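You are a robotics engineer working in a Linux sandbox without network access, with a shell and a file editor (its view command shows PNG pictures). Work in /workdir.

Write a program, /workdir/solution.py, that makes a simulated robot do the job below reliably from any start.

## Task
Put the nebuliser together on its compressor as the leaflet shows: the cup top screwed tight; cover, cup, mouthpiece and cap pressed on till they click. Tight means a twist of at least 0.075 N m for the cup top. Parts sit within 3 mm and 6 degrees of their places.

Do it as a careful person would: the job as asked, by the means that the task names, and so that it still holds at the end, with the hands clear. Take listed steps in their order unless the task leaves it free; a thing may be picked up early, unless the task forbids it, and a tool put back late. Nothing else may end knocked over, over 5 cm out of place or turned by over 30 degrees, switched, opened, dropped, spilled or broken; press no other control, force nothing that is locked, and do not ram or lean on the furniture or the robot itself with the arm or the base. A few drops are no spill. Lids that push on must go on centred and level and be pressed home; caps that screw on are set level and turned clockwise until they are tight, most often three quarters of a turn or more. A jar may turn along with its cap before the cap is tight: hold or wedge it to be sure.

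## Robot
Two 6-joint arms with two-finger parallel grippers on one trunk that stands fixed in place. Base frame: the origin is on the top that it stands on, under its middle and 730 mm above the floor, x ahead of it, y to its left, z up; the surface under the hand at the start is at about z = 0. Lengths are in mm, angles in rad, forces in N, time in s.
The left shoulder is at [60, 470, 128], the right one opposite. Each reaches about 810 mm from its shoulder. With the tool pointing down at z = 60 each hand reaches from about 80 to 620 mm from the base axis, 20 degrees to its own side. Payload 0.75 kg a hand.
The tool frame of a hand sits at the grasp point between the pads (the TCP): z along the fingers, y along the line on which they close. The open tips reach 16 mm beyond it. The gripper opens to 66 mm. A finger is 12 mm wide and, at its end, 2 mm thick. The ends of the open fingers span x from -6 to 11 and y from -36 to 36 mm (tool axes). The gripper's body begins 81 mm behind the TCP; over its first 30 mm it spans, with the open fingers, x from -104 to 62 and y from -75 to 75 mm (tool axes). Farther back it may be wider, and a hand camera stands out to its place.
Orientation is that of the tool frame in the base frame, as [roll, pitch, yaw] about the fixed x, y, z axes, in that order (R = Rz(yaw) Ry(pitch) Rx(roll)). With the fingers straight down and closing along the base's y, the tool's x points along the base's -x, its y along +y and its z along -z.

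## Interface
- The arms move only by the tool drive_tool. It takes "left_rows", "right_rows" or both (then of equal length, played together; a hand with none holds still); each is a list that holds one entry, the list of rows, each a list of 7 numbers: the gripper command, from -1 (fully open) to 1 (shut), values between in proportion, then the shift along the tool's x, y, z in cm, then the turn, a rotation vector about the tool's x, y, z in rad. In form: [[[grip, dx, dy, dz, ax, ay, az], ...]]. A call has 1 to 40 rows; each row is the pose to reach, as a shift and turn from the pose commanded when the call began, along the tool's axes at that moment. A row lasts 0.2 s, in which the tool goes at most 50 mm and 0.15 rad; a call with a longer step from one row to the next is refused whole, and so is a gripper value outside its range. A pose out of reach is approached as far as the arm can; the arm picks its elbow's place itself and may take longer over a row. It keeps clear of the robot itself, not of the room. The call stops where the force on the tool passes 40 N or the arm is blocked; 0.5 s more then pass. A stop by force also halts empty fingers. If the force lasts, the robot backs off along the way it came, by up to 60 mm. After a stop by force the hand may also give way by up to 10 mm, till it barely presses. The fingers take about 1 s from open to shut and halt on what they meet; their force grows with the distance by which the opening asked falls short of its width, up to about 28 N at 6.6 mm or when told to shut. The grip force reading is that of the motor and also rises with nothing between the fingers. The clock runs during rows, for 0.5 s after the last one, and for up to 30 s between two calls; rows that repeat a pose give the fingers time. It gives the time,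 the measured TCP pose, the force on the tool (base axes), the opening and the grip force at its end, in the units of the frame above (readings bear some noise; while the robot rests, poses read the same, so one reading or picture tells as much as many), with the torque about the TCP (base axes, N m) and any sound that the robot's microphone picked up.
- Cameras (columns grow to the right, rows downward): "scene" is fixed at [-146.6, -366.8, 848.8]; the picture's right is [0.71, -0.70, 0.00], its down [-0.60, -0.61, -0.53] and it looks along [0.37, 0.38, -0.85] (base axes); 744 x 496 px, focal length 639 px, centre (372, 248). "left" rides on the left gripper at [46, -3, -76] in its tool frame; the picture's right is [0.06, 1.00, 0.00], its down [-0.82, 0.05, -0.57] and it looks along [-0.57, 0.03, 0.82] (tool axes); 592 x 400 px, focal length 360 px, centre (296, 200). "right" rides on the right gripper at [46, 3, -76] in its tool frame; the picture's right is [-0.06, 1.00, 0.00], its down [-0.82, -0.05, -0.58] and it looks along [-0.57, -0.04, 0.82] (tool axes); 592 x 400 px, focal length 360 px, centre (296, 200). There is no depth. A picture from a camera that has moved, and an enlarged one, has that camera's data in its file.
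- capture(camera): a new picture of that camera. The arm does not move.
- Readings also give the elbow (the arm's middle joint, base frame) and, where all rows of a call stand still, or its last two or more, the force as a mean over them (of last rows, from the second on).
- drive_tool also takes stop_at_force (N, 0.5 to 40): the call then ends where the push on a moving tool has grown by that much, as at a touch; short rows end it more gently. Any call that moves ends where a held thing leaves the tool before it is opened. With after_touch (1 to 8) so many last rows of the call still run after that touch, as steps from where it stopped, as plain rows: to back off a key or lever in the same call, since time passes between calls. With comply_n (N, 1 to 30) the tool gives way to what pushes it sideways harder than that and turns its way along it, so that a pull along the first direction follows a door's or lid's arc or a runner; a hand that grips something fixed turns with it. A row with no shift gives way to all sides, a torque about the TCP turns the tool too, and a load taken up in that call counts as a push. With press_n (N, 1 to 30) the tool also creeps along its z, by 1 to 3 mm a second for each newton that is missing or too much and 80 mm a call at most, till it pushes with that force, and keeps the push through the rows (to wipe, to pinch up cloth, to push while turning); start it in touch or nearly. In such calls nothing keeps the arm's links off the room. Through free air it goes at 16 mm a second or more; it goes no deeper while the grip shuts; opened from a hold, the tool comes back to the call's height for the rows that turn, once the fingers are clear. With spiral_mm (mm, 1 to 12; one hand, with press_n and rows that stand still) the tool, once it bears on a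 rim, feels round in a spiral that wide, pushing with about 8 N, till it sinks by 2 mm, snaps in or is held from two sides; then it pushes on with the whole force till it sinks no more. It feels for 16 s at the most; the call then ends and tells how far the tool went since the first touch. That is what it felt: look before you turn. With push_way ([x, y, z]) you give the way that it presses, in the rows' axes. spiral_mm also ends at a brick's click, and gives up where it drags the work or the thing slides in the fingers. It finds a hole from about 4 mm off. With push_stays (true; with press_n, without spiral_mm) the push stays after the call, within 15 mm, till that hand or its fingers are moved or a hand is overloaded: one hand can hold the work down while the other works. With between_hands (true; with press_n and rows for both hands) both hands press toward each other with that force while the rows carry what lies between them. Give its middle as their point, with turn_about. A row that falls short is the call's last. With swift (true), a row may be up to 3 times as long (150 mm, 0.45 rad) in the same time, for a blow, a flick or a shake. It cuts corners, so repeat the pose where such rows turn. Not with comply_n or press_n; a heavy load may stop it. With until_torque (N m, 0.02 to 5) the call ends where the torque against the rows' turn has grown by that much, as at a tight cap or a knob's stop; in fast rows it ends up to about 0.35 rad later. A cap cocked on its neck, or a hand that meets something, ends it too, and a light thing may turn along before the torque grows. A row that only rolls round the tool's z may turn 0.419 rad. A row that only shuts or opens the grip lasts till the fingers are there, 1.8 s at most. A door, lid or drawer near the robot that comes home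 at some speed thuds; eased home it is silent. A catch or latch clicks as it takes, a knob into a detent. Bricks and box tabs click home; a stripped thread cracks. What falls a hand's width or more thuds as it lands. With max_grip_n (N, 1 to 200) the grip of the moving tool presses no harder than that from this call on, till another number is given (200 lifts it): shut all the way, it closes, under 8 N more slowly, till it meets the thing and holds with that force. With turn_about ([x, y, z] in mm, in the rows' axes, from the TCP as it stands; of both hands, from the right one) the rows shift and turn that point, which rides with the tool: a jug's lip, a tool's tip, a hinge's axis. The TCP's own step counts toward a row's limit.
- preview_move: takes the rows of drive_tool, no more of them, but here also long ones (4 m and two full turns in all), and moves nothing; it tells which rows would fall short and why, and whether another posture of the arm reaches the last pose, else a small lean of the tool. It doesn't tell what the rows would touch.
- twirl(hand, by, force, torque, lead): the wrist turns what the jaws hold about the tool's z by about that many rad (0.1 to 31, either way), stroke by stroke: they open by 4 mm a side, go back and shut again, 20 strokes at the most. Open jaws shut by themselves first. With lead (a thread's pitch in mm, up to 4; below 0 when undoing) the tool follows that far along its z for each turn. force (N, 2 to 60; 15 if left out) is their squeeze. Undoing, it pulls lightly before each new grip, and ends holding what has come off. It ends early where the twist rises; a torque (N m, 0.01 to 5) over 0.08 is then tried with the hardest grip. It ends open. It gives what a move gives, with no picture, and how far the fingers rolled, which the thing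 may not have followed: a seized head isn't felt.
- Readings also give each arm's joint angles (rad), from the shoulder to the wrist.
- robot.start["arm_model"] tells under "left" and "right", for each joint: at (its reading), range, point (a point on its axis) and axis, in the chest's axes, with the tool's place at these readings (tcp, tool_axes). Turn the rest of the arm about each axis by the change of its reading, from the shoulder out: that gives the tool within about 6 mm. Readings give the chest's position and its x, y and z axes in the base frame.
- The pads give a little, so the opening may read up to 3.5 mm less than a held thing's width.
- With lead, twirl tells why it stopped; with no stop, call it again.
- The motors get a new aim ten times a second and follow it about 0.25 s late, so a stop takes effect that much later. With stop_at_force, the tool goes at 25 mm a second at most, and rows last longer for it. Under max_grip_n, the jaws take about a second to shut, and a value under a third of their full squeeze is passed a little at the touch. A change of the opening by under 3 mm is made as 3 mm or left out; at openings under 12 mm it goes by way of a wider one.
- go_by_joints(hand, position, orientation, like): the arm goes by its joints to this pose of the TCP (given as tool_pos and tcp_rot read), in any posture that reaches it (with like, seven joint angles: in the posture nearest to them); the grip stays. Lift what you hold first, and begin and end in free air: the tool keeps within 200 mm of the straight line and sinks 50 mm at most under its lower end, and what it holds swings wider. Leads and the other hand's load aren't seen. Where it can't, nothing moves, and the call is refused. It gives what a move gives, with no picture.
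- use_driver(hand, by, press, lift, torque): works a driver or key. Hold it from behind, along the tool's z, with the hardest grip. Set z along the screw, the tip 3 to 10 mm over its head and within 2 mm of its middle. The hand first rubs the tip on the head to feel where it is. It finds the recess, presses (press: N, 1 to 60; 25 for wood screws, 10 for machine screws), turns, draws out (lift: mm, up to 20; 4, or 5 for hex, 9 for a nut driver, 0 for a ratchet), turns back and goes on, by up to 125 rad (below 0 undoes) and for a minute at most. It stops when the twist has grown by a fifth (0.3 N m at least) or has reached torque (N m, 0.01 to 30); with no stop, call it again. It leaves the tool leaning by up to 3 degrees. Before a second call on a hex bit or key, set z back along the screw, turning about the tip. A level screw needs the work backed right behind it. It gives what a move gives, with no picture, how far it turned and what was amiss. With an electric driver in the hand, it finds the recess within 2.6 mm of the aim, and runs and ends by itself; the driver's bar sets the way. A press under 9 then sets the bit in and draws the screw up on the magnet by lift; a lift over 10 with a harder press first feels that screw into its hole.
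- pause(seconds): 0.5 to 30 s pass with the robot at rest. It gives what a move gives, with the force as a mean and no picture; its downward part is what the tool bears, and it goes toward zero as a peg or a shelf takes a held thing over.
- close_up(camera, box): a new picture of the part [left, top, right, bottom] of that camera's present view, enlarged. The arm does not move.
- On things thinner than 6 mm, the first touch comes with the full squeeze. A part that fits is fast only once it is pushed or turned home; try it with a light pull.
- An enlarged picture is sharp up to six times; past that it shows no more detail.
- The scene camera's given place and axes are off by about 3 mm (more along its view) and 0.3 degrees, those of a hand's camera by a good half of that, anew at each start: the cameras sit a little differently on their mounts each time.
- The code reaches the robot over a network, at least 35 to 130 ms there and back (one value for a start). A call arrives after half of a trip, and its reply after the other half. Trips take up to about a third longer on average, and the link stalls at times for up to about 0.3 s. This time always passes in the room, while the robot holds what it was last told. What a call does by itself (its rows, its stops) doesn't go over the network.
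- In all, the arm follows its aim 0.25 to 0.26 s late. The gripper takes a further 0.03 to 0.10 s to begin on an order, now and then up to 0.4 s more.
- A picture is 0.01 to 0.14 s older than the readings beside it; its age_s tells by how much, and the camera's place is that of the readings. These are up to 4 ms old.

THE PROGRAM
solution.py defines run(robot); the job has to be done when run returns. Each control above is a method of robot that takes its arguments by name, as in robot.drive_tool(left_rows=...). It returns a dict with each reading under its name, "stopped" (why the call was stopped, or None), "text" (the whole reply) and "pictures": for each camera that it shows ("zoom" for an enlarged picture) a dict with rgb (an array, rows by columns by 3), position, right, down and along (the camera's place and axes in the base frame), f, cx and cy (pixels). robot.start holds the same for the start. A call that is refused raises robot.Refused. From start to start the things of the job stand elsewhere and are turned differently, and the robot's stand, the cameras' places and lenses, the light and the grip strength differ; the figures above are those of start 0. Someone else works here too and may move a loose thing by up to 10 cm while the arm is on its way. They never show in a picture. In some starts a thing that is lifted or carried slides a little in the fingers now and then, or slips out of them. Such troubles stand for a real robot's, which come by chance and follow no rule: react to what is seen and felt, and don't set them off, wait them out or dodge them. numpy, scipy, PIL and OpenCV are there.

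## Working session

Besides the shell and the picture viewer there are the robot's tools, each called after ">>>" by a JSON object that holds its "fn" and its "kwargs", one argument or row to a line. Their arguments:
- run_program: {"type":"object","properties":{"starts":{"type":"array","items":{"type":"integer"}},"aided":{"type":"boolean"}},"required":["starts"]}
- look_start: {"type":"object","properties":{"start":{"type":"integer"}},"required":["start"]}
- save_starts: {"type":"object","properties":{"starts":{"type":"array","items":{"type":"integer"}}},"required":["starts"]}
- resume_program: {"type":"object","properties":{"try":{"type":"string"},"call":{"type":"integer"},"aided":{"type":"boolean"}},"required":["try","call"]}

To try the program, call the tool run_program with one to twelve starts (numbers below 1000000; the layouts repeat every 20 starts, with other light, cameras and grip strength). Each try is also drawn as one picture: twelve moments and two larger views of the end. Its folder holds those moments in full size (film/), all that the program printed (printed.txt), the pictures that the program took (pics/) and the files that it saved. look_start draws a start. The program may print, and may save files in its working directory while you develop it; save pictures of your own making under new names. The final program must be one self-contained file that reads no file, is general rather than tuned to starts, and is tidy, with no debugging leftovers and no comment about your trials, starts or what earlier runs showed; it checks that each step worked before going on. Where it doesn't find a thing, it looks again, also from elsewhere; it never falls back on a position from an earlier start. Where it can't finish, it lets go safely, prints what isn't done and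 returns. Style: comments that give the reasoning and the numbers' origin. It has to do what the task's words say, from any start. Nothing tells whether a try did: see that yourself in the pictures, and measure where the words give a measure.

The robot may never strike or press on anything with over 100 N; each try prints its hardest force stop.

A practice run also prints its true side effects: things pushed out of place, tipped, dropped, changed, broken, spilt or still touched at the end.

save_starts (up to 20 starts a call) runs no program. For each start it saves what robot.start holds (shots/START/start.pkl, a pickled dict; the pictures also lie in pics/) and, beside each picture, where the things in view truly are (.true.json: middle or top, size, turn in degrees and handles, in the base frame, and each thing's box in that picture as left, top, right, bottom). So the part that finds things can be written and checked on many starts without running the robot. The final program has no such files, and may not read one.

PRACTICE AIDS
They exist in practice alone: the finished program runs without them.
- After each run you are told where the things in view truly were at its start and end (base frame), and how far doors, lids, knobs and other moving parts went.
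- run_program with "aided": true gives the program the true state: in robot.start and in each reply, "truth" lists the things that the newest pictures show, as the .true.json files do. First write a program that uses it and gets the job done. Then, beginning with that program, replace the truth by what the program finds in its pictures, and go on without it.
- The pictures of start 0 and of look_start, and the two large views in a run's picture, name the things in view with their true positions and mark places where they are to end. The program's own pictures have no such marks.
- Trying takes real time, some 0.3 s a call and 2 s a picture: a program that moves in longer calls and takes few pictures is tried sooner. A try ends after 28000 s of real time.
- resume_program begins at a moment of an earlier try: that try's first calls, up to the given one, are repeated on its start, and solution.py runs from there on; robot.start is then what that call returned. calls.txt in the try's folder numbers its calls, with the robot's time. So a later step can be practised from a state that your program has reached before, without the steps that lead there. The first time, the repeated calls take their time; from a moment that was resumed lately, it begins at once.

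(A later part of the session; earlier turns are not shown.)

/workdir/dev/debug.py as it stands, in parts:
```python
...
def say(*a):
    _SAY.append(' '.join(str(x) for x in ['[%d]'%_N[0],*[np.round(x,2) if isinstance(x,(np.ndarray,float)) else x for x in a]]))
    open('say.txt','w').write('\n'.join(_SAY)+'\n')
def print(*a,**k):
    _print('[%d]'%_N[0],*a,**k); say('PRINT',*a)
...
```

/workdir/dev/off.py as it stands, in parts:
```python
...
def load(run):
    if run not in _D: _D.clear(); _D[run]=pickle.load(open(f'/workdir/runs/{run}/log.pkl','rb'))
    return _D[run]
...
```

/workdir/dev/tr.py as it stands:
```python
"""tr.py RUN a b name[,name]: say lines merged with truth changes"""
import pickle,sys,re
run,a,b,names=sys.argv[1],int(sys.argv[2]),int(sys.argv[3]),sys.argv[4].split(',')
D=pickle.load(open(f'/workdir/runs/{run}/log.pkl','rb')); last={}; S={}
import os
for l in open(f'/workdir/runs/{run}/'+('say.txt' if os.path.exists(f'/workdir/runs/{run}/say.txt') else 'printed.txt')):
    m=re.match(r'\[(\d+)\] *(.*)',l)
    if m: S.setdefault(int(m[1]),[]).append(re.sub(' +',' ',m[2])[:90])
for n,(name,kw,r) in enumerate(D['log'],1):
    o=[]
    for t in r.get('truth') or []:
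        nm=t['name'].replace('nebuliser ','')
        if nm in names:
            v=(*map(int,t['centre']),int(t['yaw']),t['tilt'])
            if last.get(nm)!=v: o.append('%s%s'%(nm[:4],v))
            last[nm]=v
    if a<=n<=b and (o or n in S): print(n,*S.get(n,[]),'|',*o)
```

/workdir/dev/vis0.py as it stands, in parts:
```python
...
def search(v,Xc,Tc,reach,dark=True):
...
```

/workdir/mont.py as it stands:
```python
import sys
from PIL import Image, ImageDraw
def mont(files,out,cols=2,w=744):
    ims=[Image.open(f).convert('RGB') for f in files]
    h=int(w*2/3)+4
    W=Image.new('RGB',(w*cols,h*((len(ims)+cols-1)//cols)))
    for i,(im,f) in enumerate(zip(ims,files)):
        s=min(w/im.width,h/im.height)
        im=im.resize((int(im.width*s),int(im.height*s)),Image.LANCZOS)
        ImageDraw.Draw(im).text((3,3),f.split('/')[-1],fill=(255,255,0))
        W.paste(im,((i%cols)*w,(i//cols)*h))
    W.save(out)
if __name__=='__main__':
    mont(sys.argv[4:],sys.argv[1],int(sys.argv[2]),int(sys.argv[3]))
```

>>> {"fn": "run_program", "kwargs": {
  "starts": [40,41,42,43,44,45,46,47,48,49,50,51],
  "aided": true
}}

```text
start 40: the program ran to its end; ended at 567 s after 397 calls; force stops 0; side effects: none; picture: runs/025_start40/film.png
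truly, at the start (base frame, mm): nebuliser compressor middle [207.0, -10.0, 49.0], turned -5.0 degrees; air filter middle [243.0, 144.0, 15.0], turned -87.0 degrees; baffle middle [338.0, 235.0, 29.0], turned -87.0 degrees; filter cover middle [242.0, 228.0, 18.0], turned -87.0 degrees; nebuliser cup middle [340.0, 155.0, 32.0], turned -87.0 degrees; cup top middle [297.0, -217.0, 27.0], turned -110.0 degrees; mouthpiece middle [231.0, -282.0, 29.0], turned -110.0 degrees; valve cap middle [201.0, -174.0, 12.0], turned -105.0 degrees; filter tray middle [292.0, 188.0, 7.0], turned -87.0 degrees; nebuliser leaflet middle [518.0, -62.0, 133.0], turned -89.0 degrees; mouthpiece tray middle [238.0, -238.0, 7.0], turned -110.0 degrees
truly, at the end (base frame, mm): nebuliser compressor middle [209.0, -13.0, 49.0], turned -8.0 degrees; baffle middle [249.0, -19.0, 134.0], turned -108.0 degrees; filter cover middle [165.0, -2.0, 94.0], turned -114.0 degrees; nebuliser cup middle [249.0, -19.0, 112.0], turned -111.0 degrees; cup top middle [249.0, -19.0, 151.0], turned 59.0 degrees; mouthpiece middle [246.0, -40.0, 181.0], turned -8.0 degrees; valve cap middle [249.0, -19.0, 204.0], turned -99.0 degrees; mouthpiece tray middle [238.0, -238.0, 7.0], turned -110.0 degrees; filter tray middle [292.0, 189.0, 7.0], turned -87.0 degrees; nebuliser leaflet middle [518.0, -62.0, 133.0], turned -89.0 degrees
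[397] The nebuliser is put together.
[397] cpu 60 wall 718

start 41: the program ran to its end; ended at 721 s after 499 calls; force stops 0; side effects: none; picture: runs/025_start41/film.png
truly, at the start (base frame, mm): nebuliser compressor middle [294.0, -89.0, 49.0], turned -180.0 degrees; air filter middle [287.0, 130.0, 15.0], turned -90.0 degrees; baffle middle [387.0, 216.0, 29.0], turned -90.0 degrees; filter cover middle [291.0, 214.0, 18.0], turned -90.0 degrees; nebuliser cup middle [385.0, 136.0, 32.0], turned -90.0 degrees; cup top middle [357.0, -267.0, 27.0], turned -101.0 degrees; mouthpiece middle [301.0, -342.0, 29.0], turned -101.0 degrees; valve cap middle [256.0, -238.0, 12.0], turned -97.0 degrees; filter tray middle [339.0, 172.0, 7.0], turned -90.0 degrees; mouthpiece tray middle [302.0, -297.0, 7.0], turned -101.0 degrees; nebuliser leaflet middle [579.0, -102.0, 133.0], turned -89.0 degrees
truly, at the end (base frame, mm): nebuliser compressor middle [294.0, -89.0, 49.0], turned -179.0 degrees; baffle middle [254.0, -90.0, 134.0], turned -123.0 degrees; filter cover middle [339.0, -93.0, 94.0], turned -76.0 degrees; nebuliser cup middle [254.0, -89.0, 112.0], turned -115.0 degrees; cup top middle [254.0, -89.0, 151.0], turned 108.0 degrees; mouthpiece middle [254.0, -67.0, 181.0], turned 180.0 degrees; valve cap middle [254.0, -89.0, 204.0], turned -84.0 degrees; mouthpiece tray middle [302.0, -297.0, 7.0], turned -102.0 degrees; filter tray middle [338.0, 172.0, 7.0], turned -90.0 degrees; nebuliser leaflet middle [579.0, -102.0, 133.0], turned -89.0 degrees
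[499] The nebuliser is put together.
[499] cpu 73 wall 873

start 42: the program ran to its end; ended at 753 s after 497 calls; force stops 0; side effects: none; picture: runs/025_start42/film.png
truly, at the start (base frame, mm): nebuliser compressor middle [273.0, -58.0, 49.0], turned -64.0 degrees; air filter middle [287.0, 149.0, 15.0], turned -89.0 degrees; baffle middle [385.0, 237.0, 29.0], turned -89.0 degrees; filter cover middle [289.0, 233.0, 18.0], turned -89.0 degrees; nebuliser cup middle [385.0, 157.0, 32.0], turned -89.0 degrees; cup top middle [343.0, -248.0, 27.0], turned -94.0 degrees; mouthpiece middle [297.0, -329.0, 29.0], turned -94.0 degrees; mouthpiece tray middle [292.0, -284.0, 7.0], turned -94.0 degrees; filter tray middle [338.0, 192.0, 7.0], turned -89.0 degrees; nebuliser leaflet middle [614.0, -12.0, 133.0], turned -89.0 degrees
truly, at the end (base frame, mm): nebuliser compressor middle [359.0, -83.0, 49.0], turned -62.0 degrees; baffle middle [378.0, -119.0, 134.0], turned -85.0 degrees; filter cover middle [342.0, -41.0, 94.0], turned -105.0 degrees; nebuliser cup middle [377.0, -119.0, 112.0], turned -76.0 degrees; cup top middle [377.0, -119.0, 151.0], turned 86.0 degrees; mouthpiece middle [358.0, -129.0, 181.0], turned -62.0 degrees; valve cap middle [377.0, -119.0, 204.0], turned -93.0 degrees; mouthpiece tray middle [293.0, -285.0, 7.0], turned -94.0 degrees; filter tray middle [337.0, 192.0, 7.0], turned -88.0 degrees
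[16] With the air filter: the views of the compressor do not agree
[497] The nebuliser is put together.
[497] cpu 81 wall 895

start 43: the program ran to its end; ended at 712 s after 506 calls; force stops 0; side effects: none; picture: runs/025_start43/film.png
truly, at the start (base frame, mm): nebuliser compressor middle [161.0, -5.0, 49.0], turned -119.0 degrees; air filter middle [136.0, 178.0, 15.0], turned -90.0 degrees; baffle middle [236.0, 264.0, 29.0], turned -90.0 degrees; filter cover middle [140.0, 262.0, 18.0], turned -90.0 degrees; nebuliser cup middle [234.0, 184.0, 32.0], turned -90.0 degrees; cup top middle [222.0, -182.0, 27.0], turned -90.0 degrees; mouthpiece middle [182.0, -267.0, 29.0], turned -90.0 degrees; valve cap middle [117.0, -174.0, 12.0], turned -85.0 degrees; nebuliser leaflet middle [437.0, 61.0, 133.0], turned -97.0 degrees; filter tray middle [188.0, 220.0, 7.0], turned -90.0 degrees; mouthpiece tray middle [174.0, -223.0, 7.0], turned -90.0 degrees
truly, at the end (base frame, mm): nebuliser compressor middle [160.0, -5.0, 49.0], turned -119.0 degrees; baffle middle [142.0, -41.0, 134.0], turned -114.0 degrees; filter cover middle [186.0, 32.0, 94.0], turned -93.0 degrees; nebuliser cup middle [141.0, -40.0, 112.0], turned -113.0 degrees; cup top middle [141.0, -40.0, 151.0], turned 113.0 degrees; mouthpiece middle [122.0, -31.0, 181.0], turned -115.0 degrees; valve cap middle [141.0, -40.0, 204.0], turned -86.0 degrees; filter tray middle [188.0, 220.0, 7.0], turned -90.0 degrees; mouthpiece tray middle [174.0, -223.0, 7.0], turned -90.0 degrees; nebuliser leaflet middle [437.0, 61.0, 133.0], turned -97.0 degrees
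[506] The nebuliser is put together.
[506] cpu 80 wall 920

start 44: the program ran to its end; ended at 633 s after 455 calls; force stops 0; side effects: none; picture: runs/025_start44/film.png
truly, at the start (base frame, mm): nebuliser compressor middle [185.0, -64.0, 49.0], turned -112.0 degrees; air filter middle [211.0, 172.0, 15.0], turned -95.0 degrees; baffle middle [318.0, 249.0, 29.0], turned -95.0 degrees; filter cover middle [222.0, 255.0, 18.0], turned -95.0 degrees; nebuliser cup middle [309.0, 170.0, 32.0], turned -95.0 degrees; cup top middle [286.0, -250.0, 27.0], turned -90.0 degrees; mouthpiece middle [246.0, -334.0, 29.0], turned -90.0 degrees; valve cap middle [182.0, -242.0, 12.0], turned -86.0 degrees; nebuliser leaflet middle [467.0, -146.0, 133.0], turned -92.0 degrees; filter tray middle [266.0, 209.0, 7.0], turned -95.0 degrees; mouthpiece tray middle [238.0, -290.0, 7.0], turned -90.0 degrees
truly, at the end (base frame, mm): nebuliser compressor middle [184.0, -64.0, 49.0], turned -111.0 degrees; baffle middle [170.0, -102.0, 134.0], turned -123.0 degrees; filter cover middle [205.0, -24.0, 94.0], turned -115.0 degrees; nebuliser cup middle [170.0, -102.0, 112.0], turned -124.0 degrees; cup top middle [170.0, -102.0, 151.0], turned 89.0 degrees; mouthpiece middle [150.0, -93.0, 181.0], turned -114.0 degrees; valve cap middle [170.0, -102.0, 204.0], turned -70.0 degrees; mouthpiece tray middle [238.0, -290.0, 7.0], turned -90.0 degrees; filter tray middle [266.0, 210.0, 7.0], turned -95.0 degrees; nebuliser leaflet middle [467.0, -146.0, 133.0], turned -92.0 degrees
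[455] The nebuliser is put together.
[455] cpu 64 wall 813

start 45: the program ran to its end; ended at 776 s after 514 calls; force stops 0; side effects: none; picture: runs/025_start45/film.png
truly, at the start (base frame, mm): nebuliser compressor middle [182.0, -8.0, 49.0], turned 91.0 degrees; air filter middle [149.0, 166.0, 15.0], turned -96.0 degrees; baffle middle [257.0, 242.0, 29.0], turned -96.0 degrees; filter cover middle [161.0, 249.0, 18.0], turned -96.0 degrees; nebuliser cup middle [247.0, 162.0, 32.0], turned -96.0 degrees; cup top middle [204.0, -216.0, 27.0], turned -106.0 degrees; mouthpiece middle [142.0, -285.0, 29.0], turned -106.0 degrees; valve cap middle [106.0, -178.0, 12.0], turned -102.0 degrees; nebuliser leaflet middle [472.0, 6.0, 133.0], turned -93.0 degrees; filter tray middle [204.0, 203.0, 7.0], turned -96.0 degrees; mouthpiece tray middle [147.0, -241.0, 7.0], turned -106.0 degrees
truly, at the end (base frame, mm): nebuliser compressor middle [186.0, -11.0, 49.0], turned 87.0 degrees; baffle middle [188.0, 28.0, 134.0], turned -125.0 degrees; filter cover middle [179.0, -56.0, 94.0], turned -112.0 degrees; nebuliser cup middle [188.0, 29.0, 112.0], turned -117.0 degrees; cup top middle [188.0, 29.0, 151.0], turned 86.0 degrees; mouthpiece middle [210.0, 27.0, 181.0], turned 87.0 degrees; valve cap middle [188.0, 28.0, 204.0], turned -107.0 degrees; mouthpiece tray middle [147.0, -240.0, 7.0], turned -106.0 degrees; filter tray middle [204.0, 203.0, 7.0], turned -96.0 degrees; nebuliser leaflet middle [472.0, 6.0, 133.0], turned -93.0 degrees
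[344] With the mouthpiece: the compressor is no longer where it was
[514] The nebuliser is put together.
[514] cpu 98 wall 937

start 46: the program ran to its end; ended at 695 s after 443 calls; force stops 0; side effects: none; picture: runs/025_start46/film.png
truly, at the start (base frame, mm): nebuliser compressor middle [174.0, -75.0, 49.0], turned 170.0 degrees; air filter middle [200.0, 152.0, 15.0], turned -86.0 degrees; baffle middle [295.0, 244.0, 29.0], turned -86.0 degrees; filter cover middle [199.0, 236.0, 18.0], turned -86.0 degrees; nebuliser cup middle [298.0, 164.0, 32.0], turned -86.0 degrees; cup top middle [328.0, -287.0, 27.0], turned -97.0 degrees; mouthpiece middle [278.0, -365.0, 29.0], turned -97.0 degrees; valve cap middle [226.0, -265.0, 12.0], turned -93.0 degrees; nebuliser leaflet middle [496.0, 32.0, 133.0], turned -93.0 degrees; filter tray middle [249.0, 198.0, 7.0], turned -86.0 degrees; mouthpiece tray middle [275.0, -320.0, 7.0], turned -97.0 degrees
truly, at the end (base frame, mm): nebuliser compressor middle [174.0, -75.0, 49.0], turned 171.0 degrees; baffle middle [134.0, -69.0, 134.0], turned -123.0 degrees; filter cover middle [217.0, -87.0, 94.0], turned -100.0 degrees; nebuliser cup middle [134.0, -69.0, 112.0], turned -117.0 degrees; cup top middle [134.0, -69.0, 151.0], turned 157.0 degrees; mouthpiece middle [135.0, -47.0, 182.0], turned 178.0 degrees; valve cap middle [134.0, -69.0, 204.0], turned -63.0 degrees; mouthpiece tray middle [276.0, -320.0, 7.0], turned -97.0 degrees; filter tray middle [249.0, 198.0, 7.0], turned -86.0 degrees; nebuliser leaflet middle [496.0, 32.0, 133.0], turned -93.0 degrees
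[443] The nebuliser is put together.
[443] cpu 87 wall 886

start 47: the program ran to its end; ended at 711 s after 472 calls; force stops 0; side effects: none; picture: runs/025_start47/film.png
truly, at the start (base frame, mm): nebuliser compressor middle [320.0, -76.0, 49.0], turned -84.0 degrees; air filter middle [295.0, 170.0, 15.0], turned -85.0 degrees; baffle middle [387.0, 264.0, 29.0], turned -85.0 degrees; filter cover middle [292.0, 254.0, 18.0], turned -85.0 degrees; nebuliser cup middle [392.0, 184.0, 32.0], turned -85.0 degrees; cup top middle [403.0, -294.0, 27.0], turned -98.0 degrees; mouthpiece middle [353.0, -371.0, 29.0], turned -98.0 degrees; valve cap middle [301.0, -271.0, 12.0], turned -93.0 degrees; filter tray middle [343.0, 216.0, 7.0], turned -85.0 degrees; mouthpiece tray middle [350.0, -327.0, 7.0], turned -98.0 degrees; nebuliser leaflet middle [610.0, 33.0, 133.0], turned -83.0 degrees
truly, at the end (base frame, mm): nebuliser compressor middle [320.0, -76.0, 49.0], turned -84.0 degrees; baffle middle [324.0, -117.0, 134.0], turned -89.0 degrees; filter cover middle [320.0, -31.0, 94.0], turned -107.0 degrees; nebuliser cup middle [324.0, -116.0, 112.0], turned -79.0 degrees; cup top middle [324.0, -116.0, 151.0], turned 128.0 degrees; mouthpiece middle [303.0, -119.0, 181.0], turned -82.0 degrees; valve cap middle [324.0, -116.0, 204.0], turned -82.0 degrees; mouthpiece tray middle [350.0, -327.0, 7.0], turned -98.0 degrees; filter tray middle [343.0, 217.0, 7.0], turned -85.0 degrees
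[472] The nebuliser is put together.
[472] cpu 75 wall 874

start 48: the program ran to its end; ended at 619 s after 405 calls; force stops 0; side effects: none; picture: runs/025_start48/film.png
truly, at the start (base frame, mm): nebuliser compressor middle [213.0, -18.0, 49.0], turned -130.0 degrees; air filter middle [249.0, 174.0, 15.0], turned -83.0 degrees; baffle middle [337.0, 272.0, 29.0], turned -83.0 degrees; filter cover middle [242.0, 258.0, 18.0], turned -83.0 degrees; nebuliser cup middle [345.0, 192.0, 32.0], turned -83.0 degrees; cup top middle [351.0, -234.0, 27.0], turned -93.0 degrees; mouthpiece middle [307.0, -316.0, 29.0], turned -93.0 degrees; valve cap middle [247.0, -220.0, 12.0], turned -89.0 degrees; filter tray middle [295.0, 222.0, 7.0], turned -83.0 degrees; mouthpiece tray middle [301.0, -272.0, 7.0], turned -93.0 degrees; nebuliser leaflet middle [545.0, 7.0, 133.0], turned -88.0 degrees
truly, at the end (base frame, mm): nebuliser compressor middle [212.0, -19.0, 49.0], turned -129.0 degrees; baffle middle [187.0, -50.0, 134.0], turned -133.0 degrees; filter cover middle [244.0, 13.0, 94.0], turned -101.0 degrees; nebuliser cup middle [187.0, -50.0, 112.0], turned -104.0 degrees; cup top middle [187.0, -50.0, 151.0], turned 152.0 degrees; mouthpiece middle [170.0, -36.0, 181.0], turned -127.0 degrees; valve cap middle [187.0, -49.0, 204.0], turned -69.0 degrees; mouthpiece tray middle [301.0, -271.0, 7.0], turned -93.0 degrees; filter tray middle [295.0, 223.0, 7.0], turned -83.0 degrees
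[405] The nebuliser is put together.
[405] cpu 58 wall 756

start 49: the program ran to its end; ended at 639 s after 435 calls; force stops 0; side effects: none; picture: runs/025_start49/film.png
truly, at the start (base frame, mm): nebuliser compressor middle [205.0, -86.0, 49.0], turned -87.0 degrees; air filter middle [212.0, 164.0, 15.0], turned -90.0 degrees; baffle middle [312.0, 250.0, 29.0], turned -90.0 degrees; filter cover middle [216.0, 248.0, 18.0], turned -90.0 degrees; nebuliser cup middle [310.0, 170.0, 32.0], turned -90.0 degrees; cup top middle [292.0, -250.0, 27.0], turned -88.0 degrees; mouthpiece middle [255.0, -335.0, 29.0], turned -88.0 degrees; valve cap middle [188.0, -245.0, 12.0], turned -84.0 degrees; filter tray middle [264.0, 206.0, 7.0], turned -90.0 degrees; mouthpiece tray middle [245.0, -291.0, 7.0], turned -88.0 degrees; nebuliser leaflet middle [519.0, -18.0, 133.0], turned -94.0 degrees
truly, at the end (base frame, mm): nebuliser compressor middle [205.0, -87.0, 49.0], turned -87.0 degrees; baffle middle [208.0, -126.0, 134.0], turned -91.0 degrees; filter cover middle [208.0, -41.0, 94.0], turned -108.0 degrees; nebuliser cup middle [207.0, -127.0, 112.0], turned -86.0 degrees; cup top middle [207.0, -127.0, 151.0], turned 85.0 degrees; mouthpiece middle [185.0, -128.0, 181.0], turned -87.0 degrees; valve cap middle [207.0, -127.0, 204.0], turned -88.0 degrees; mouthpiece tray middle [245.0, -291.0, 7.0], turned -88.0 degrees; filter tray middle [264.0, 207.0, 7.0], turned -90.0 degrees
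[435] The nebuliser is put together.
[435] cpu 64 wall 796

start 50: the program ran to its end; ended at 711 s after 456 calls; force stops 0; side effects: none; picture: runs/025_start50/film.png
truly, at the start (base frame, mm): nebuliser compressor middle [369.0, -68.0, 49.0], turned -75.0 degrees; air filter middle [310.0, 165.0, 15.0], turned -80.0 degrees; baffle middle [393.0, 268.0, 29.0], turned -80.0 degrees; filter cover middle [299.0, 249.0, 18.0], turned -80.0 degrees; nebuliser cup middle [406.0, 189.0, 32.0], turned -80.0 degrees; cup top middle [389.0, -288.0, 27.0], turned -100.0 degrees; mouthpiece middle [335.0, -363.0, 29.0], turned -100.0 degrees; valve cap middle [288.0, -261.0, 12.0], turned -96.0 degrees; filter tray middle [354.0, 216.0, 7.0], turned -80.0 degrees; mouthpiece tray middle [335.0, -319.0, 7.0], turned -100.0 degrees; nebuliser leaflet middle [603.0, -153.0, 133.0], turned -93.0 degrees
truly, at the end (base frame, mm): nebuliser compressor middle [369.0, -69.0, 49.0], turned -75.0 degrees; baffle middle [379.0, -107.0, 134.0], turned -72.0 degrees; filter cover middle [363.0, -24.0, 94.0], turned -96.0 degrees; nebuliser cup middle [379.0, -107.0, 112.0], turned -72.0 degrees; cup top middle [379.0, -107.0, 151.0], turned 99.0 degrees; mouthpiece middle [358.0, -113.0, 181.0], turned -76.0 degrees; valve cap middle [379.0, -108.0, 204.0], turned -89.0 degrees; mouthpiece tray middle [335.0, -319.0, 7.0], turned -100.0 degrees; filter tray middle [355.0, 217.0, 7.0], turned -79.0 degrees; nebuliser leaflet middle [603.0, -153.0, 133.0], turned -93.0 degrees
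[456] The nebuliser is put together.
[456] cpu 81 wall 863

start 51: the program ran to its end; ended at 707 s after 480 calls; force stops 0; side effects: none; picture: runs/025_start51/film.png
truly, at the start (base frame, mm): nebuliser compressor middle [155.0, -9.0, 49.0], turned -88.0 degrees; air filter middle [79.0, 159.0, 15.0], turned -92.0 degrees; baffle middle [182.0, 242.0, 29.0], turned -92.0 degrees; filter cover middle [86.0, 243.0, 18.0], turned -92.0 degrees; nebuliser cup middle [177.0, 162.0, 32.0], turned -92.0 degrees; cup top middle [162.0, -215.0, 27.0], turned -99.0 degrees; mouthpiece middle [110.0, -292.0, 29.0], turned -99.0 degrees; valve cap middle [60.0, -191.0, 12.0], turned -94.0 degrees; nebuliser leaflet middle [386.0, -23.0, 133.0], turned -96.0 degrees; filter tray middle [132.0, 199.0, 7.0], turned -92.0 degrees; mouthpiece tray middle [108.0, -247.0, 7.0], turned -99.0 degrees
truly, at the end (base frame, mm): nebuliser compressor middle [155.0, -10.0, 49.0], turned -89.0 degrees; baffle middle [156.0, -50.0, 134.0], turned -114.0 degrees; filter cover middle [159.0, 35.0, 94.0], turned -93.0 degrees; nebuliser cup middle [156.0, -50.0, 112.0], turned -98.0 degrees; cup top middle [156.0, -50.0, 151.0], turned 84.0 degrees; mouthpiece middle [134.0, -50.0, 181.0], turned -88.0 degrees; valve cap middle [156.0, -50.0, 204.0], turned -113.0 degrees; mouthpiece tray middle [108.0, -247.0, 7.0], turned -99.0 degrees; filter tray middle [133.0, 200.0, 7.0], turned -92.0 degrees; nebuliser leaflet middle [386.0, -23.0, 133.0], turned -96.0 degrees
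[480] The nebuliser is put together.
[480] cpu 79 wall 881
```

```bash
cd /workdir && cat > dev/yaw.py <<'E'
import pickle,glob,sys,re,numpy as np
for pat in sys.argv[1:]:
  for d in sorted(glob.glob(f'/workdir/runs/{pat}*')):
    L=pickle.load(open(d+'/log.pkl','rb'))['log']; T={}; S={}
    for l in open(d+'/say.txt'):
        m=re.match(r'\[(\d+)\] *(.*)',l)
        if m: S.setdefault(int(m[1]),[]).append(m[2])
    on=False; o=[]; last=None
    for n,(name,kw,r) in enumerate(L,1):
        for t in r.get('truth') or []: T[t['name']]=t
        for s in S.get(n,[]):
            if s.startswith('plan mouth'): on=True
            if on:
                y=int((T['mouthpiece']['yaw']-T['nebuliser compressor']['yaw']+180)%360-180); k=s.split()[0]
                if k=='hold': o.append('H%d(%s)'%(y,re.search(r'(\S+) *\] grip',s)[1]))
                elif k in('step','press'):
                    if y!=last: o.append('%s%d'%(k[0],y))
                    last=y
                elif 'snap' in s: o.append('SNAP')
                elif k=='inspect': o.append('I%d(%s)'%(y,re.search(r'(\S+) *\]$',s)[1]))
            if s.startswith('DONE mouth'): on=False
    print(d[-11:],*o,'end',int((T['mouthpiece']['yaw']-T['nebuliser compressor']['yaw']+180)%360-180))
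E
python3 dev/yaw.py 023 025; python3 dev/tr.py 025_start45 285 346 compressor | cut -c1-170 | grep -v step
```

```text
023_start22 H0(0.75) s0 s-1 SNAP p-2 I-2(-1.55) end -2
023_start26 H1(0.28) s0 s1 SNAP p0 I0(-0.12) end 0
023_start27 H0(-0.78) s1 s0 s1 SNAP I1(1.1) end 1
023_start28 H2(1.28) s0 s1 s0 s1 s2 s3 p4 SNAP p5 I5(-0.89) end 5
023_start29 H1(0.02) s0 p-1 SNAP I-1(-0.48) end -1
023_start31 H1(0.38) s1 SNAP I1(1.63) end 1
023_start32 H0(-0.3) s1 p0 SNAP I0(-0.19) end 1
023_start33 H1(0.43) s0 p1 p0 p1 SNAP I1(1.35) end 1
023_start35 H-3(-3.17) s0 s-1 s0 s-1 s0 p-1 p-2 SNAP p-3 I-3(-3.06) end -3
023_start36 H0(0.34) s0 H0(0.5) p1 p2 SNAP p3 I3(2.12) end 3
023_start37 H-1(-0.08) s0 s-1 s0 p-1 SNAP I-1(-0.1) end -1
023_start39 H2(2.28) s-1 s0 s-1 s0 p1 p2 SNAP I2(1.43) end 2
025_start40 H0(0.27) s0 p-1 p0 SNAP I0(-0.14) end 0
025_start41 H-1(-0.36) s0 p-1 SNAP I-1(-1.03) end -1
025_start42 H-1(-0.59) s0 SNAP I0(0.55) end 0
025_start43 H2(-0.11) s2 s3 s2 s3 p4 SNAP I4(1.07) end 4
025_start44 H1(-0.22) s1 s0 s-1 p-2 SNAP p-3 I-3(-2.55) end -3
025_start45 H166(0.1) s166 H0(0.37) s-1 s0 SNAP I0(0.4) end 0
025_start46 H6(1.38) s4 s5 s4 s5 p6 p7 SNAP I7(1.63) end 7
025_start47 H1(0.1) s2 SNAP I2(0.32) end 2
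025_start48 H1(-0.59) s2 SNAP I2(2.36) end 2
025_start49 H1(0.17) s0 s1 s0 SNAP I0(-0.02) end 0
025_start50 H0(-0.01) s0 s-1 s0 p-1 SNAP I-1(-1.19) end -1
025_start51 H4(2.2) s1 s2 s1 SNAP I1(0.96) end 1
298 | comp(182, -8, 50, 91, 1)
299 | comp(182, -9, 50, 91, 1)
302 !! drive_tool ['stopped in row 9 (right hand): the torque grew by the amount asked; the co | comp(186, -11, 49, 87, 0)
303 twist 2.05 stroke 5.24 0.0 47.2 [-2.72 -4. 8.18] [ 6.98 -2.92 -0.98] [ 4.2 12.6 4.5] |
312 cal 0.84 [1.32 1.27] |
314 cal 0.78 [1.47 1.02 1.15] |
316 cal 0.68 [1.14 2.42 1.76 2.76] |
318 cal 0.73 [1.15 2.15 1.85 3.1 4.72] |
320 cal 0.7 [1.41 2.31 1.51 2.82 4.87 1.03] |
322 cal 0.84 [1.6 1.77 1.47 2.85 4.69 1.11 1.08] errors [ 0.07 1. -0.92 -1.75 0.06 4.87 0.14 -0.22 1.17] [-0.24 0.42 -0.18] [191.64 -10.38  |
324 track 0.82 0.83 0.53 0.19 204 |
325 inspect cup top 0.93 [ 0.67 -0.15 0.06] [ 0.06 0.53 -1.58] DONE cup top plan mouthpiece -108.92 85.01 16.0 |
330 spot mouthpiece [ 166.71 -288.34 4.27] -106.32 0.71 |
335 at grasp 0.72 [ 0.25 -0.05 0.13] |
337 gap 20.9 |
344 track 0.79 0.94 0.68 1.11 96 PRINT With the mouthpiece: the compressor is no longer where it was |
```

```bash
cd /workdir && ls runs/025_start46/*mouth* runs/023_start28/*mouth*; grep -A4 "plan mouth" runs/025_start46/say.txt; grep "inspect mouth" runs/025_start46/say.txt runs/023_start28/say.txt; python3 mont.py pics/m.png 3 640 $(ls runs/025_start46/*mouth* | tail -4) $(ls runs/023_start28/*mouth* | tail -2)
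```

```text
runs/023_start28/o0242_mouthpiece.jpg
runs/023_start28/o0341_mouthpiece.jpg
runs/023_start28/o0347_mouthpiece.jpg
runs/023_start28/o0355_mouthpiece.jpg
runs/023_start28/o0390_mouthpiece.jpg
runs/025_start46/o0223_mouthpiece.jpg
runs/025_start46/o0225_mouthpiece.jpg
runs/025_start46/o0227_mouthpiece.jpg
runs/025_start46/o0229_mouthpiece.jpg
runs/025_start46/o0352_mouthpiece.jpg
runs/025_start46/o0356_mouthpiece.jpg
runs/025_start46/o0366_mouthpiece.jpg
runs/025_start46/o0400_mouthpiece.jpg
[348] plan mouthpiece -188.42 79.23 12.0
[352] spot mouthpiece [ 302.51 -365.85    2.71] -97.03 0.88
[356] at grasp 0.86 [-0.51  0.09  0.  ]
[358] gap 20.8
[364] track 0.86 0.87 0.56 0.29 167
runs/025_start46/say.txt:[400] inspect mouthpiece 0.8 [-0.08 -0.21  0.25] [-0.93  0.25  1.63]
runs/023_start28/say.txt:[390] inspect mouthpiece 0.79 [-0.18  0.16  0.48] [ 0.5   1.55 -0.89]
```

View /workdir/pics/m.png

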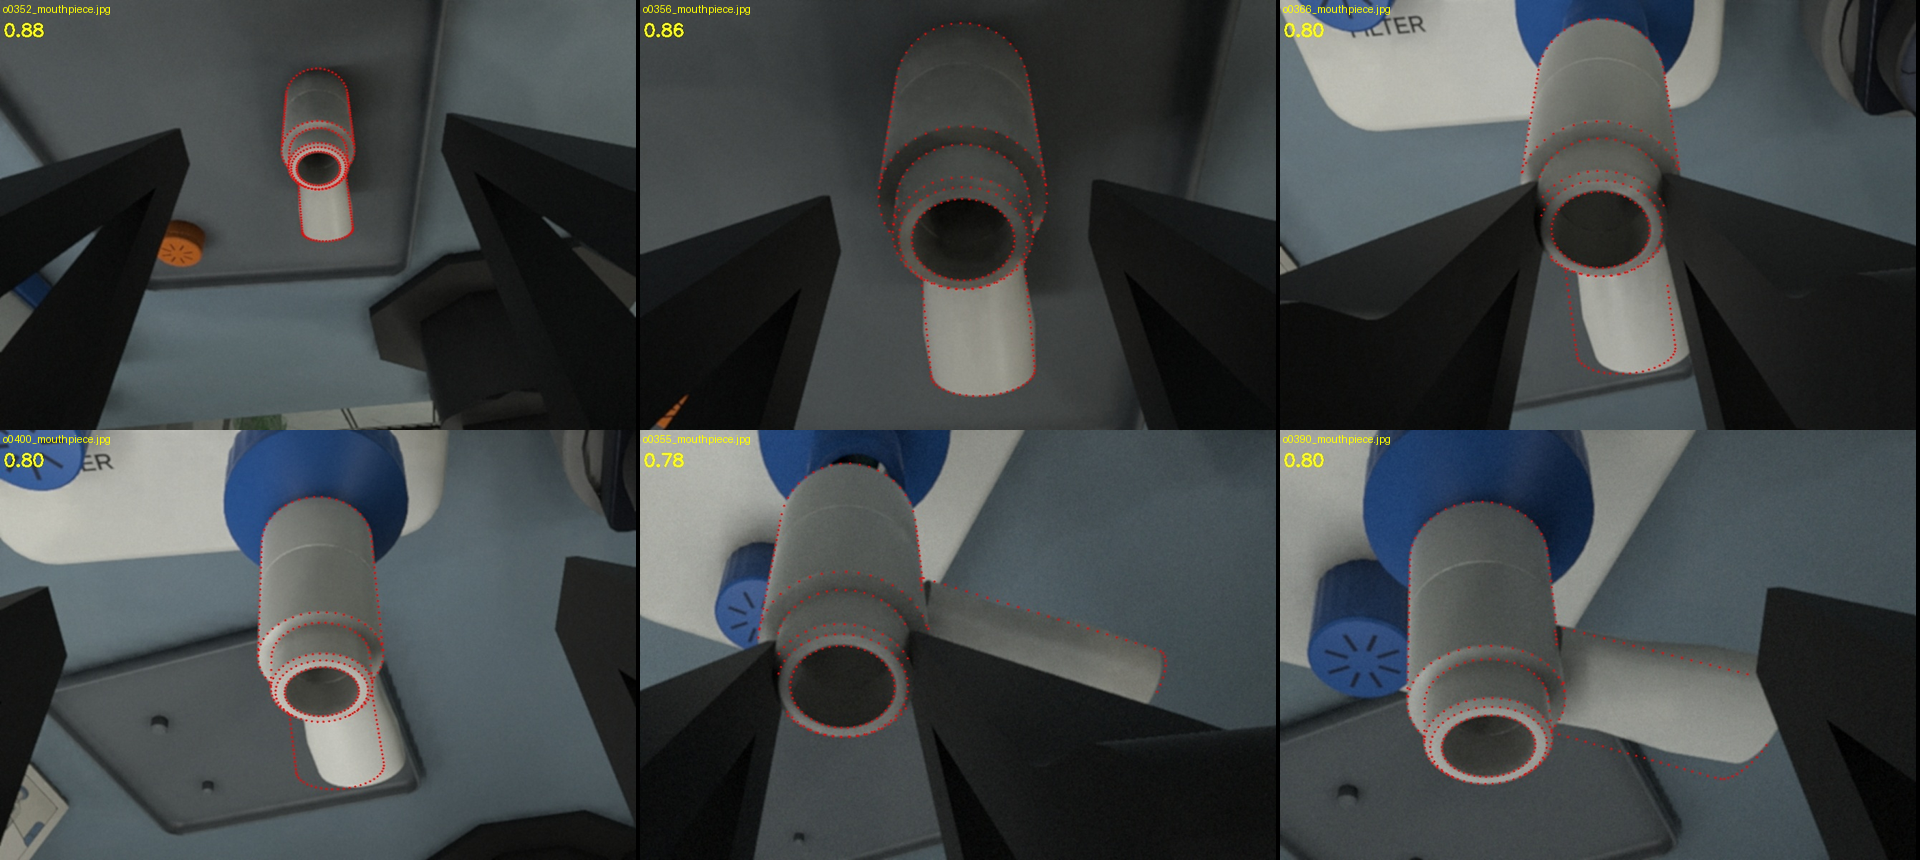

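```bash
cd /workdir && python3 - <<'E'
import pickle,numpy as np,re
from scipy.spatial.transform import Rotation
for run,a,b in (('023_start28',355,385),('025_start46',356,396),('023_start36',405,432)):
    L=pickle.load(open(f'runs/{run}/log.pkl','rb'))['log']; R0=None; print(run)
    for n in range(a,b):
        r=L[n-1][2]
        if 'right_tcp_rot' not in r: continue
        t=[t for t in r['truth'] if t['name']=='mouthpiece'][0]
        R=Rotation.from_euler('xyz',r['right_tcp_rot'])
        h=np.degrees(np.arctan2(*R.as_matrix()[[1,0],1]))
        if R0 is None: R0=h-t['yaw']
        print(n,'z%d yaw%d tilt%d hand%.1f rel%.1f'%(t['centre'][2],t['yaw'],t['tilt'],h,(t['yaw']+R0-h+180)%360-180),r['right_force'],r['right_wrist_torque'][2],r['right_finger_gap'],'SNAP'*('snap' in r['text']))
E
```

```text
023_start28
356 z208 yaw-129 tilt0 hand165.3 rel0.0 [0.3, 2.4, 5.3] 0.02 20.9 
357 z204 yaw-130 tilt0 hand164.6 rel-0.3 [2.0, 5.6, 5.5] 0.0 20.9 
358 z202 yaw-130 tilt0 hand164.6 rel-0.3 [3.4, 14.2, 4.5] 0.0 20.9 
359 z201 yaw-129 tilt0 hand165.0 rel0.3 [3.3, 15.5, 5.0] -0.06 20.9 
360 z201 yaw-129 tilt1 hand164.9 rel0.4 [2.6, 10.7, 4.9] -0.05 20.9 
361 z198 yaw-129 tilt1 hand164.9 rel0.4 [3.0, 14.0, 5.8] -0.01 20.9 
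362 z197 yaw-129 tilt1 hand164.9 rel0.4 [3.8, 14.2, 5.9] -0.02 20.9 
363 z195 yaw-129 tilt1 hand164.9 rel0.4 [4.5, 13.5, 5.3] -0.02 20.9 
364 z195 yaw-130 tilt1 hand164.6 rel-0.3 [3.6, 14.0, 6.7] 0.01 20.9 
365 z195 yaw-130 tilt1 hand164.6 rel-0.3 [3.1, 13.5, 7.2] -0.01 20.9 
366 z193 yaw-129 tilt1 hand165.0 rel0.3 [-3.4, -12.1, -1.4] -0.03 20.9 
367 z192 yaw-129 tilt2 hand165.0 rel0.3 [-2.2, -11.5, 0.6] 0.06 20.9 
368 z191 yaw-129 tilt3 hand164.9 rel0.4 [-2.6, -6.8, 1.5] 0.04 20.9 
369 z189 yaw-129 tilt1 hand164.7 rel0.7 [-2.8, -8.3, -0.7] 0.0 20.9 
370 z188 yaw-128 tilt3 hand164.6 rel1.7 [3.7, 12.9, 8.4] -0.1 20.9 
371 z188 yaw-128 tilt3 hand164.9 rel1.5 [2.4, 12.4, 9.4] -0.08 20.9 
372 z188 yaw-128 tilt4 hand165.1 rel1.2 [2.3, 7.9, 11.8] -0.06 20.9 
373 z187 yaw-127 tilt2 hand165.1 rel2.3 [2.2, 7.4, 12.7] -0.05 20.9 
374 z187 yaw-127 tilt2 hand165.1 rel2.3 [1.4, 9.0, 14.6] -0.04 20.9 
375 z187 yaw-127 tilt2 hand165.1 rel2.3 [0.5, 1.0, 12.3] -0.01 20.9 
376 z187 yaw-127 tilt2 hand165.2 rel2.2 [2.1, 7.4, 15.9] -0.01 20.9 
377 z186 yaw-127 tilt2 hand165.2 rel2.2 [2.0, 8.8, 19.0] -0.03 20.9 
378 z186 yaw-127 tilt2 hand165.1 rel2.3 [1.6, 5.0, 19.5] -0.02 20.5 
379 z186 yaw-127 tilt3 hand165.1 rel2.3 [1.8, 6.3, 20.6] -0.02 20.5 
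380 z185 yaw-126 tilt3 hand165.0 rel3.3 [2.3, 4.2, 20.2] 0.0 20.5 
381 z184 yaw-126 tilt3 hand165.0 rel3.3 [2.6, 5.9, 24.5] 0.01 20.5 
382 z182 yaw-125 tilt3 hand165.0 rel4.3 [1.1, 3.6, 25.3] -0.04 20.5 SNAP
383 z182 yaw-125 tilt2 hand164.7 rel4.7 [2.4, 6.8, 14.5] -0.03 20.5 
384 z181 yaw-125 tilt2 hand164.7 rel4.6 [0.9, 5.2, 7.8] -0.07 20.5 
025_start46
357 z29 yaw-97 tilt0 hand-96.4 rel0.0 [-2.1, -0.2, 1.0] -0.04 27.0 
358 z29 yaw-97 tilt0 hand-96.4 rel0.0 [3.4, 0.9, 0.9] 0.11 20.8 
359 z54 yaw-97 tilt1 hand-96.4 rel-0.0 [2.5, 0.8, -6.9] -0.09 20.8 
360 z223 yaw-97 tilt1 hand-96.6 rel0.3 [-2.4, 0.0, -5.3] -0.01 20.8 
361 z221 yaw-179 tilt2 hand175.3 rel6.3 [-1.6, -9.3, -4.4] 0.01 20.5 
362 z220 yaw177 tilt1 hand171.2 rel6.4 [-1.0, -10.8, -4.1] 0.02 20.5 
363 z221 yaw177 tilt0 hand171.2 rel6.5 [-1.7, -7.1, -2.0] -0.03 20.5 
365 z212 yaw177 tilt1 hand171.2 rel6.5 [0.4, 3.1, 4.4] -0.02 20.5 
367 z210 yaw175 tilt0 hand169.6 rel6.0 [2.6, 13.2, 4.7] 0.02 20.5 
368 z207 yaw175 tilt1 hand169.6 rel6.0 [2.3, 12.6, 4.8] 0.01 20.5 
369 z207 yaw175 tilt1 hand169.9 rel5.8 [1.8, 9.1, 4.9] -0.05 20.5 
370 z206 yaw176 tilt1 hand169.8 rel6.8 [2.3, 11.0, 4.6] 0.01 20.5 
371 z205 yaw176 tilt1 hand169.8 rel6.8 [2.5, 8.7, 4.3] 0.01 20.5 
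372 z201 yaw175 tilt1 hand169.9 rel5.7 [1.3, 10.1, 4.5] -0.01 20.5 
373 z200 yaw175 tilt1 hand169.9 rel5.7 [0.5, 10.7, 4.5] -0.05 20.5 
374 z197 yaw175 tilt1 hand169.9 rel5.7 [1.7, 10.9, 5.4] -0.01 20.5 
375 z195 yaw175 tilt1 hand169.6 rel6.0 [1.4, 11.3, 4.7] 0.01 20.5 
376 z194 yaw175 tilt1 hand169.5 rel6.1 [1.3, 11.7, 7.4] -0.03 20.5 
377 z194 yaw175 tilt1 hand169.8 rel5.8 [1.1, 10.0, 6.3] -0.02 20.5 
378 z194 yaw176 tilt1 hand169.9 rel6.8 [1.0, 7.0, 6.3] -0.07 20.5 
379 z193 yaw176 tilt1 hand169.9 rel6.7 [1.0, 8.3, 9.2] -0.05 20.5 
380 z193 yaw176 tilt1 hand169.9 rel6.7 [-0.3, 0.8, 3.7] 0.01 20.5 
381 z191 yaw176 tilt1 hand169.9 rel6.7 [1.7, 7.4, 10.2] 0.01 20.5 
382 z189 yaw176 tilt1 hand169.9 rel6.7 [0.3, 2.3, 5.3] 0.01 20.5 
383 z188 yaw176 tilt2 hand169.9 rel6.7 [0.8, 5.8, 11.5] 0.02 20.5 
384 z188 yaw176 tilt2 hand169.9 rel6.7 [1.1, 3.0, 13.8] 0.0 20.5 
385 z188 yaw176 tilt2 hand169.9 rel6.7 [0.9, 2.7, 14.5] -0.04 20.5 
386 z186 yaw177 tilt1 hand169.7 rel7.9 [1.6, 4.4, 17.9] -0.03 20.5 
387 z186 yaw177 tilt1 hand169.7 rel7.9 [0.8, 5.8, 19.9] -0.04 20.5 
388 z186 yaw177 tilt1 hand169.8 rel7.8 [-0.4, -5.0, 13.3] -0.08 20.5 
389 z186 yaw177 tilt1 hand169.8 rel7.8 [1.7, 4.4, 21.6] -0.07 20.5 
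390 z186 yaw177 tilt1 hand169.9 rel7.7 [-0.9, -2.0, 18.9] -0.05 20.5 
391 z186 yaw178 tilt2 hand170.0 rel8.6 [1.0, -1.6, 20.3] -0.03 20.5 
392 z183 yaw178 tilt2 hand170.1 rel8.5 [0.7, 2.8, 20.9] -0.03 20.5 SNAP
393 z182 yaw178 tilt1 hand169.8 rel8.8 [-0.4, 1.1, 3.6] -0.03 20.5 
394 z182 yaw179 tilt1 hand169.8 rel9.8 [-1.1, -3.6, -4.8] -0.03 20.5 
395 z182 yaw178 tilt1 hand169.8 rel8.8 [-1.2, -2.3, -3.6] -0.03 33.5 
023_start36
405 z186 yaw-55 tilt3 hand144.9 rel0.0 [2.4, 2.8, 13.0] -0.04 20.6 
406 z185 yaw-55 tilt2 hand144.9 rel-0.0 [2.9, 5.8, 17.0] -0.03 20.6 
407 z185 yaw-55 tilt2 hand144.9 rel-0.0 [-4.8, -6.5, 9.8] 0.01 20.6 
408 z185 yaw-55 tilt1 hand144.9 rel-0.0 [1.8, 3.2, 19.3] -0.02 20.6 
409 z185 yaw-54 tilt1 hand144.7 rel1.2 [-5.3, -7.5, 12.8] -0.01 20.6 
410 z185 yaw-54 tilt1 hand144.8 rel1.1 [-3.7, -6.3, 15.7] -0.1 20.6 
411 z181 yaw-53 tilt1 hand144.9 rel2.0 [2.3, 3.0, 20.4] -0.01 20.6 SNAP
412 z181 yaw-53 tilt1 hand144.7 rel2.2 [7.1, 11.1, 6.9] -0.09 20.6 
413 z181 yaw-53 tilt1 hand144.7 rel2.1 [0.1, 0.5, -4.1] -0.12 20.6 
414 z181 yaw-53 tilt1 hand145.4 rel1.5 [0.5, 0.1, -4.0] -0.01 33.5 
415 z181 yaw-53 tilt1 hand145.6 rel1.3 [-7.2, -12.8, -5.9] 0.03 33.5 
416 z181 yaw-53 tilt1 hand145.7 rel1.2 [-8.3, -11.8, -8.0] 0.05 65.5 
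417 z181 yaw-53 tilt1 hand145.7 rel1.1 [7.4, 10.8, 4.1] -0.02 65.5 
420 z181 yaw-53 tilt1 hand144.1 rel2.8 [5.1, 7.8, 3.4] -0.04 65.5 
421 z181 yaw-53 tilt1 hand142.3 rel4.6 [1.4, -0.7, 4.3] -0.06 65.5 
423 z181 yaw-53 tilt1 hand142.2 rel4.7 [-2.8, -6.5, 1.4] -0.02 45.6 
424 z181 yaw-53 tilt1 hand142.2 rel4.7 [0.1, 1.2, 5.4] 0.03 45.6 
425 z181 yaw-53 tilt1 hand142.3 rel4.6 [-0.5, 0.0, 4.6] 0.05 45.6 
427 z181 yaw-53 tilt1 hand141.7 rel5.2 [0.5, 0.5, 4.9] -0.06 45.6 
428 z181 yaw-53 tilt1 hand142.1 rel4.8 [-1.0, -1.1, 3.0] -0.03 45.6 
429 z181 yaw-53 tilt1 hand142.0 rel4.9 [-3.8, -4.9, 0.7] 0.03 45.6 
430 z181 yaw-53 tilt1 hand142.1 rel4.8 [-1.8, -2.9, -1.2] 0.13 45.6 
431 z181 yaw-53 tilt1 hand142.0 rel4.9 [-0.1, -1.0, -1.1] -0.1 45.6 
```

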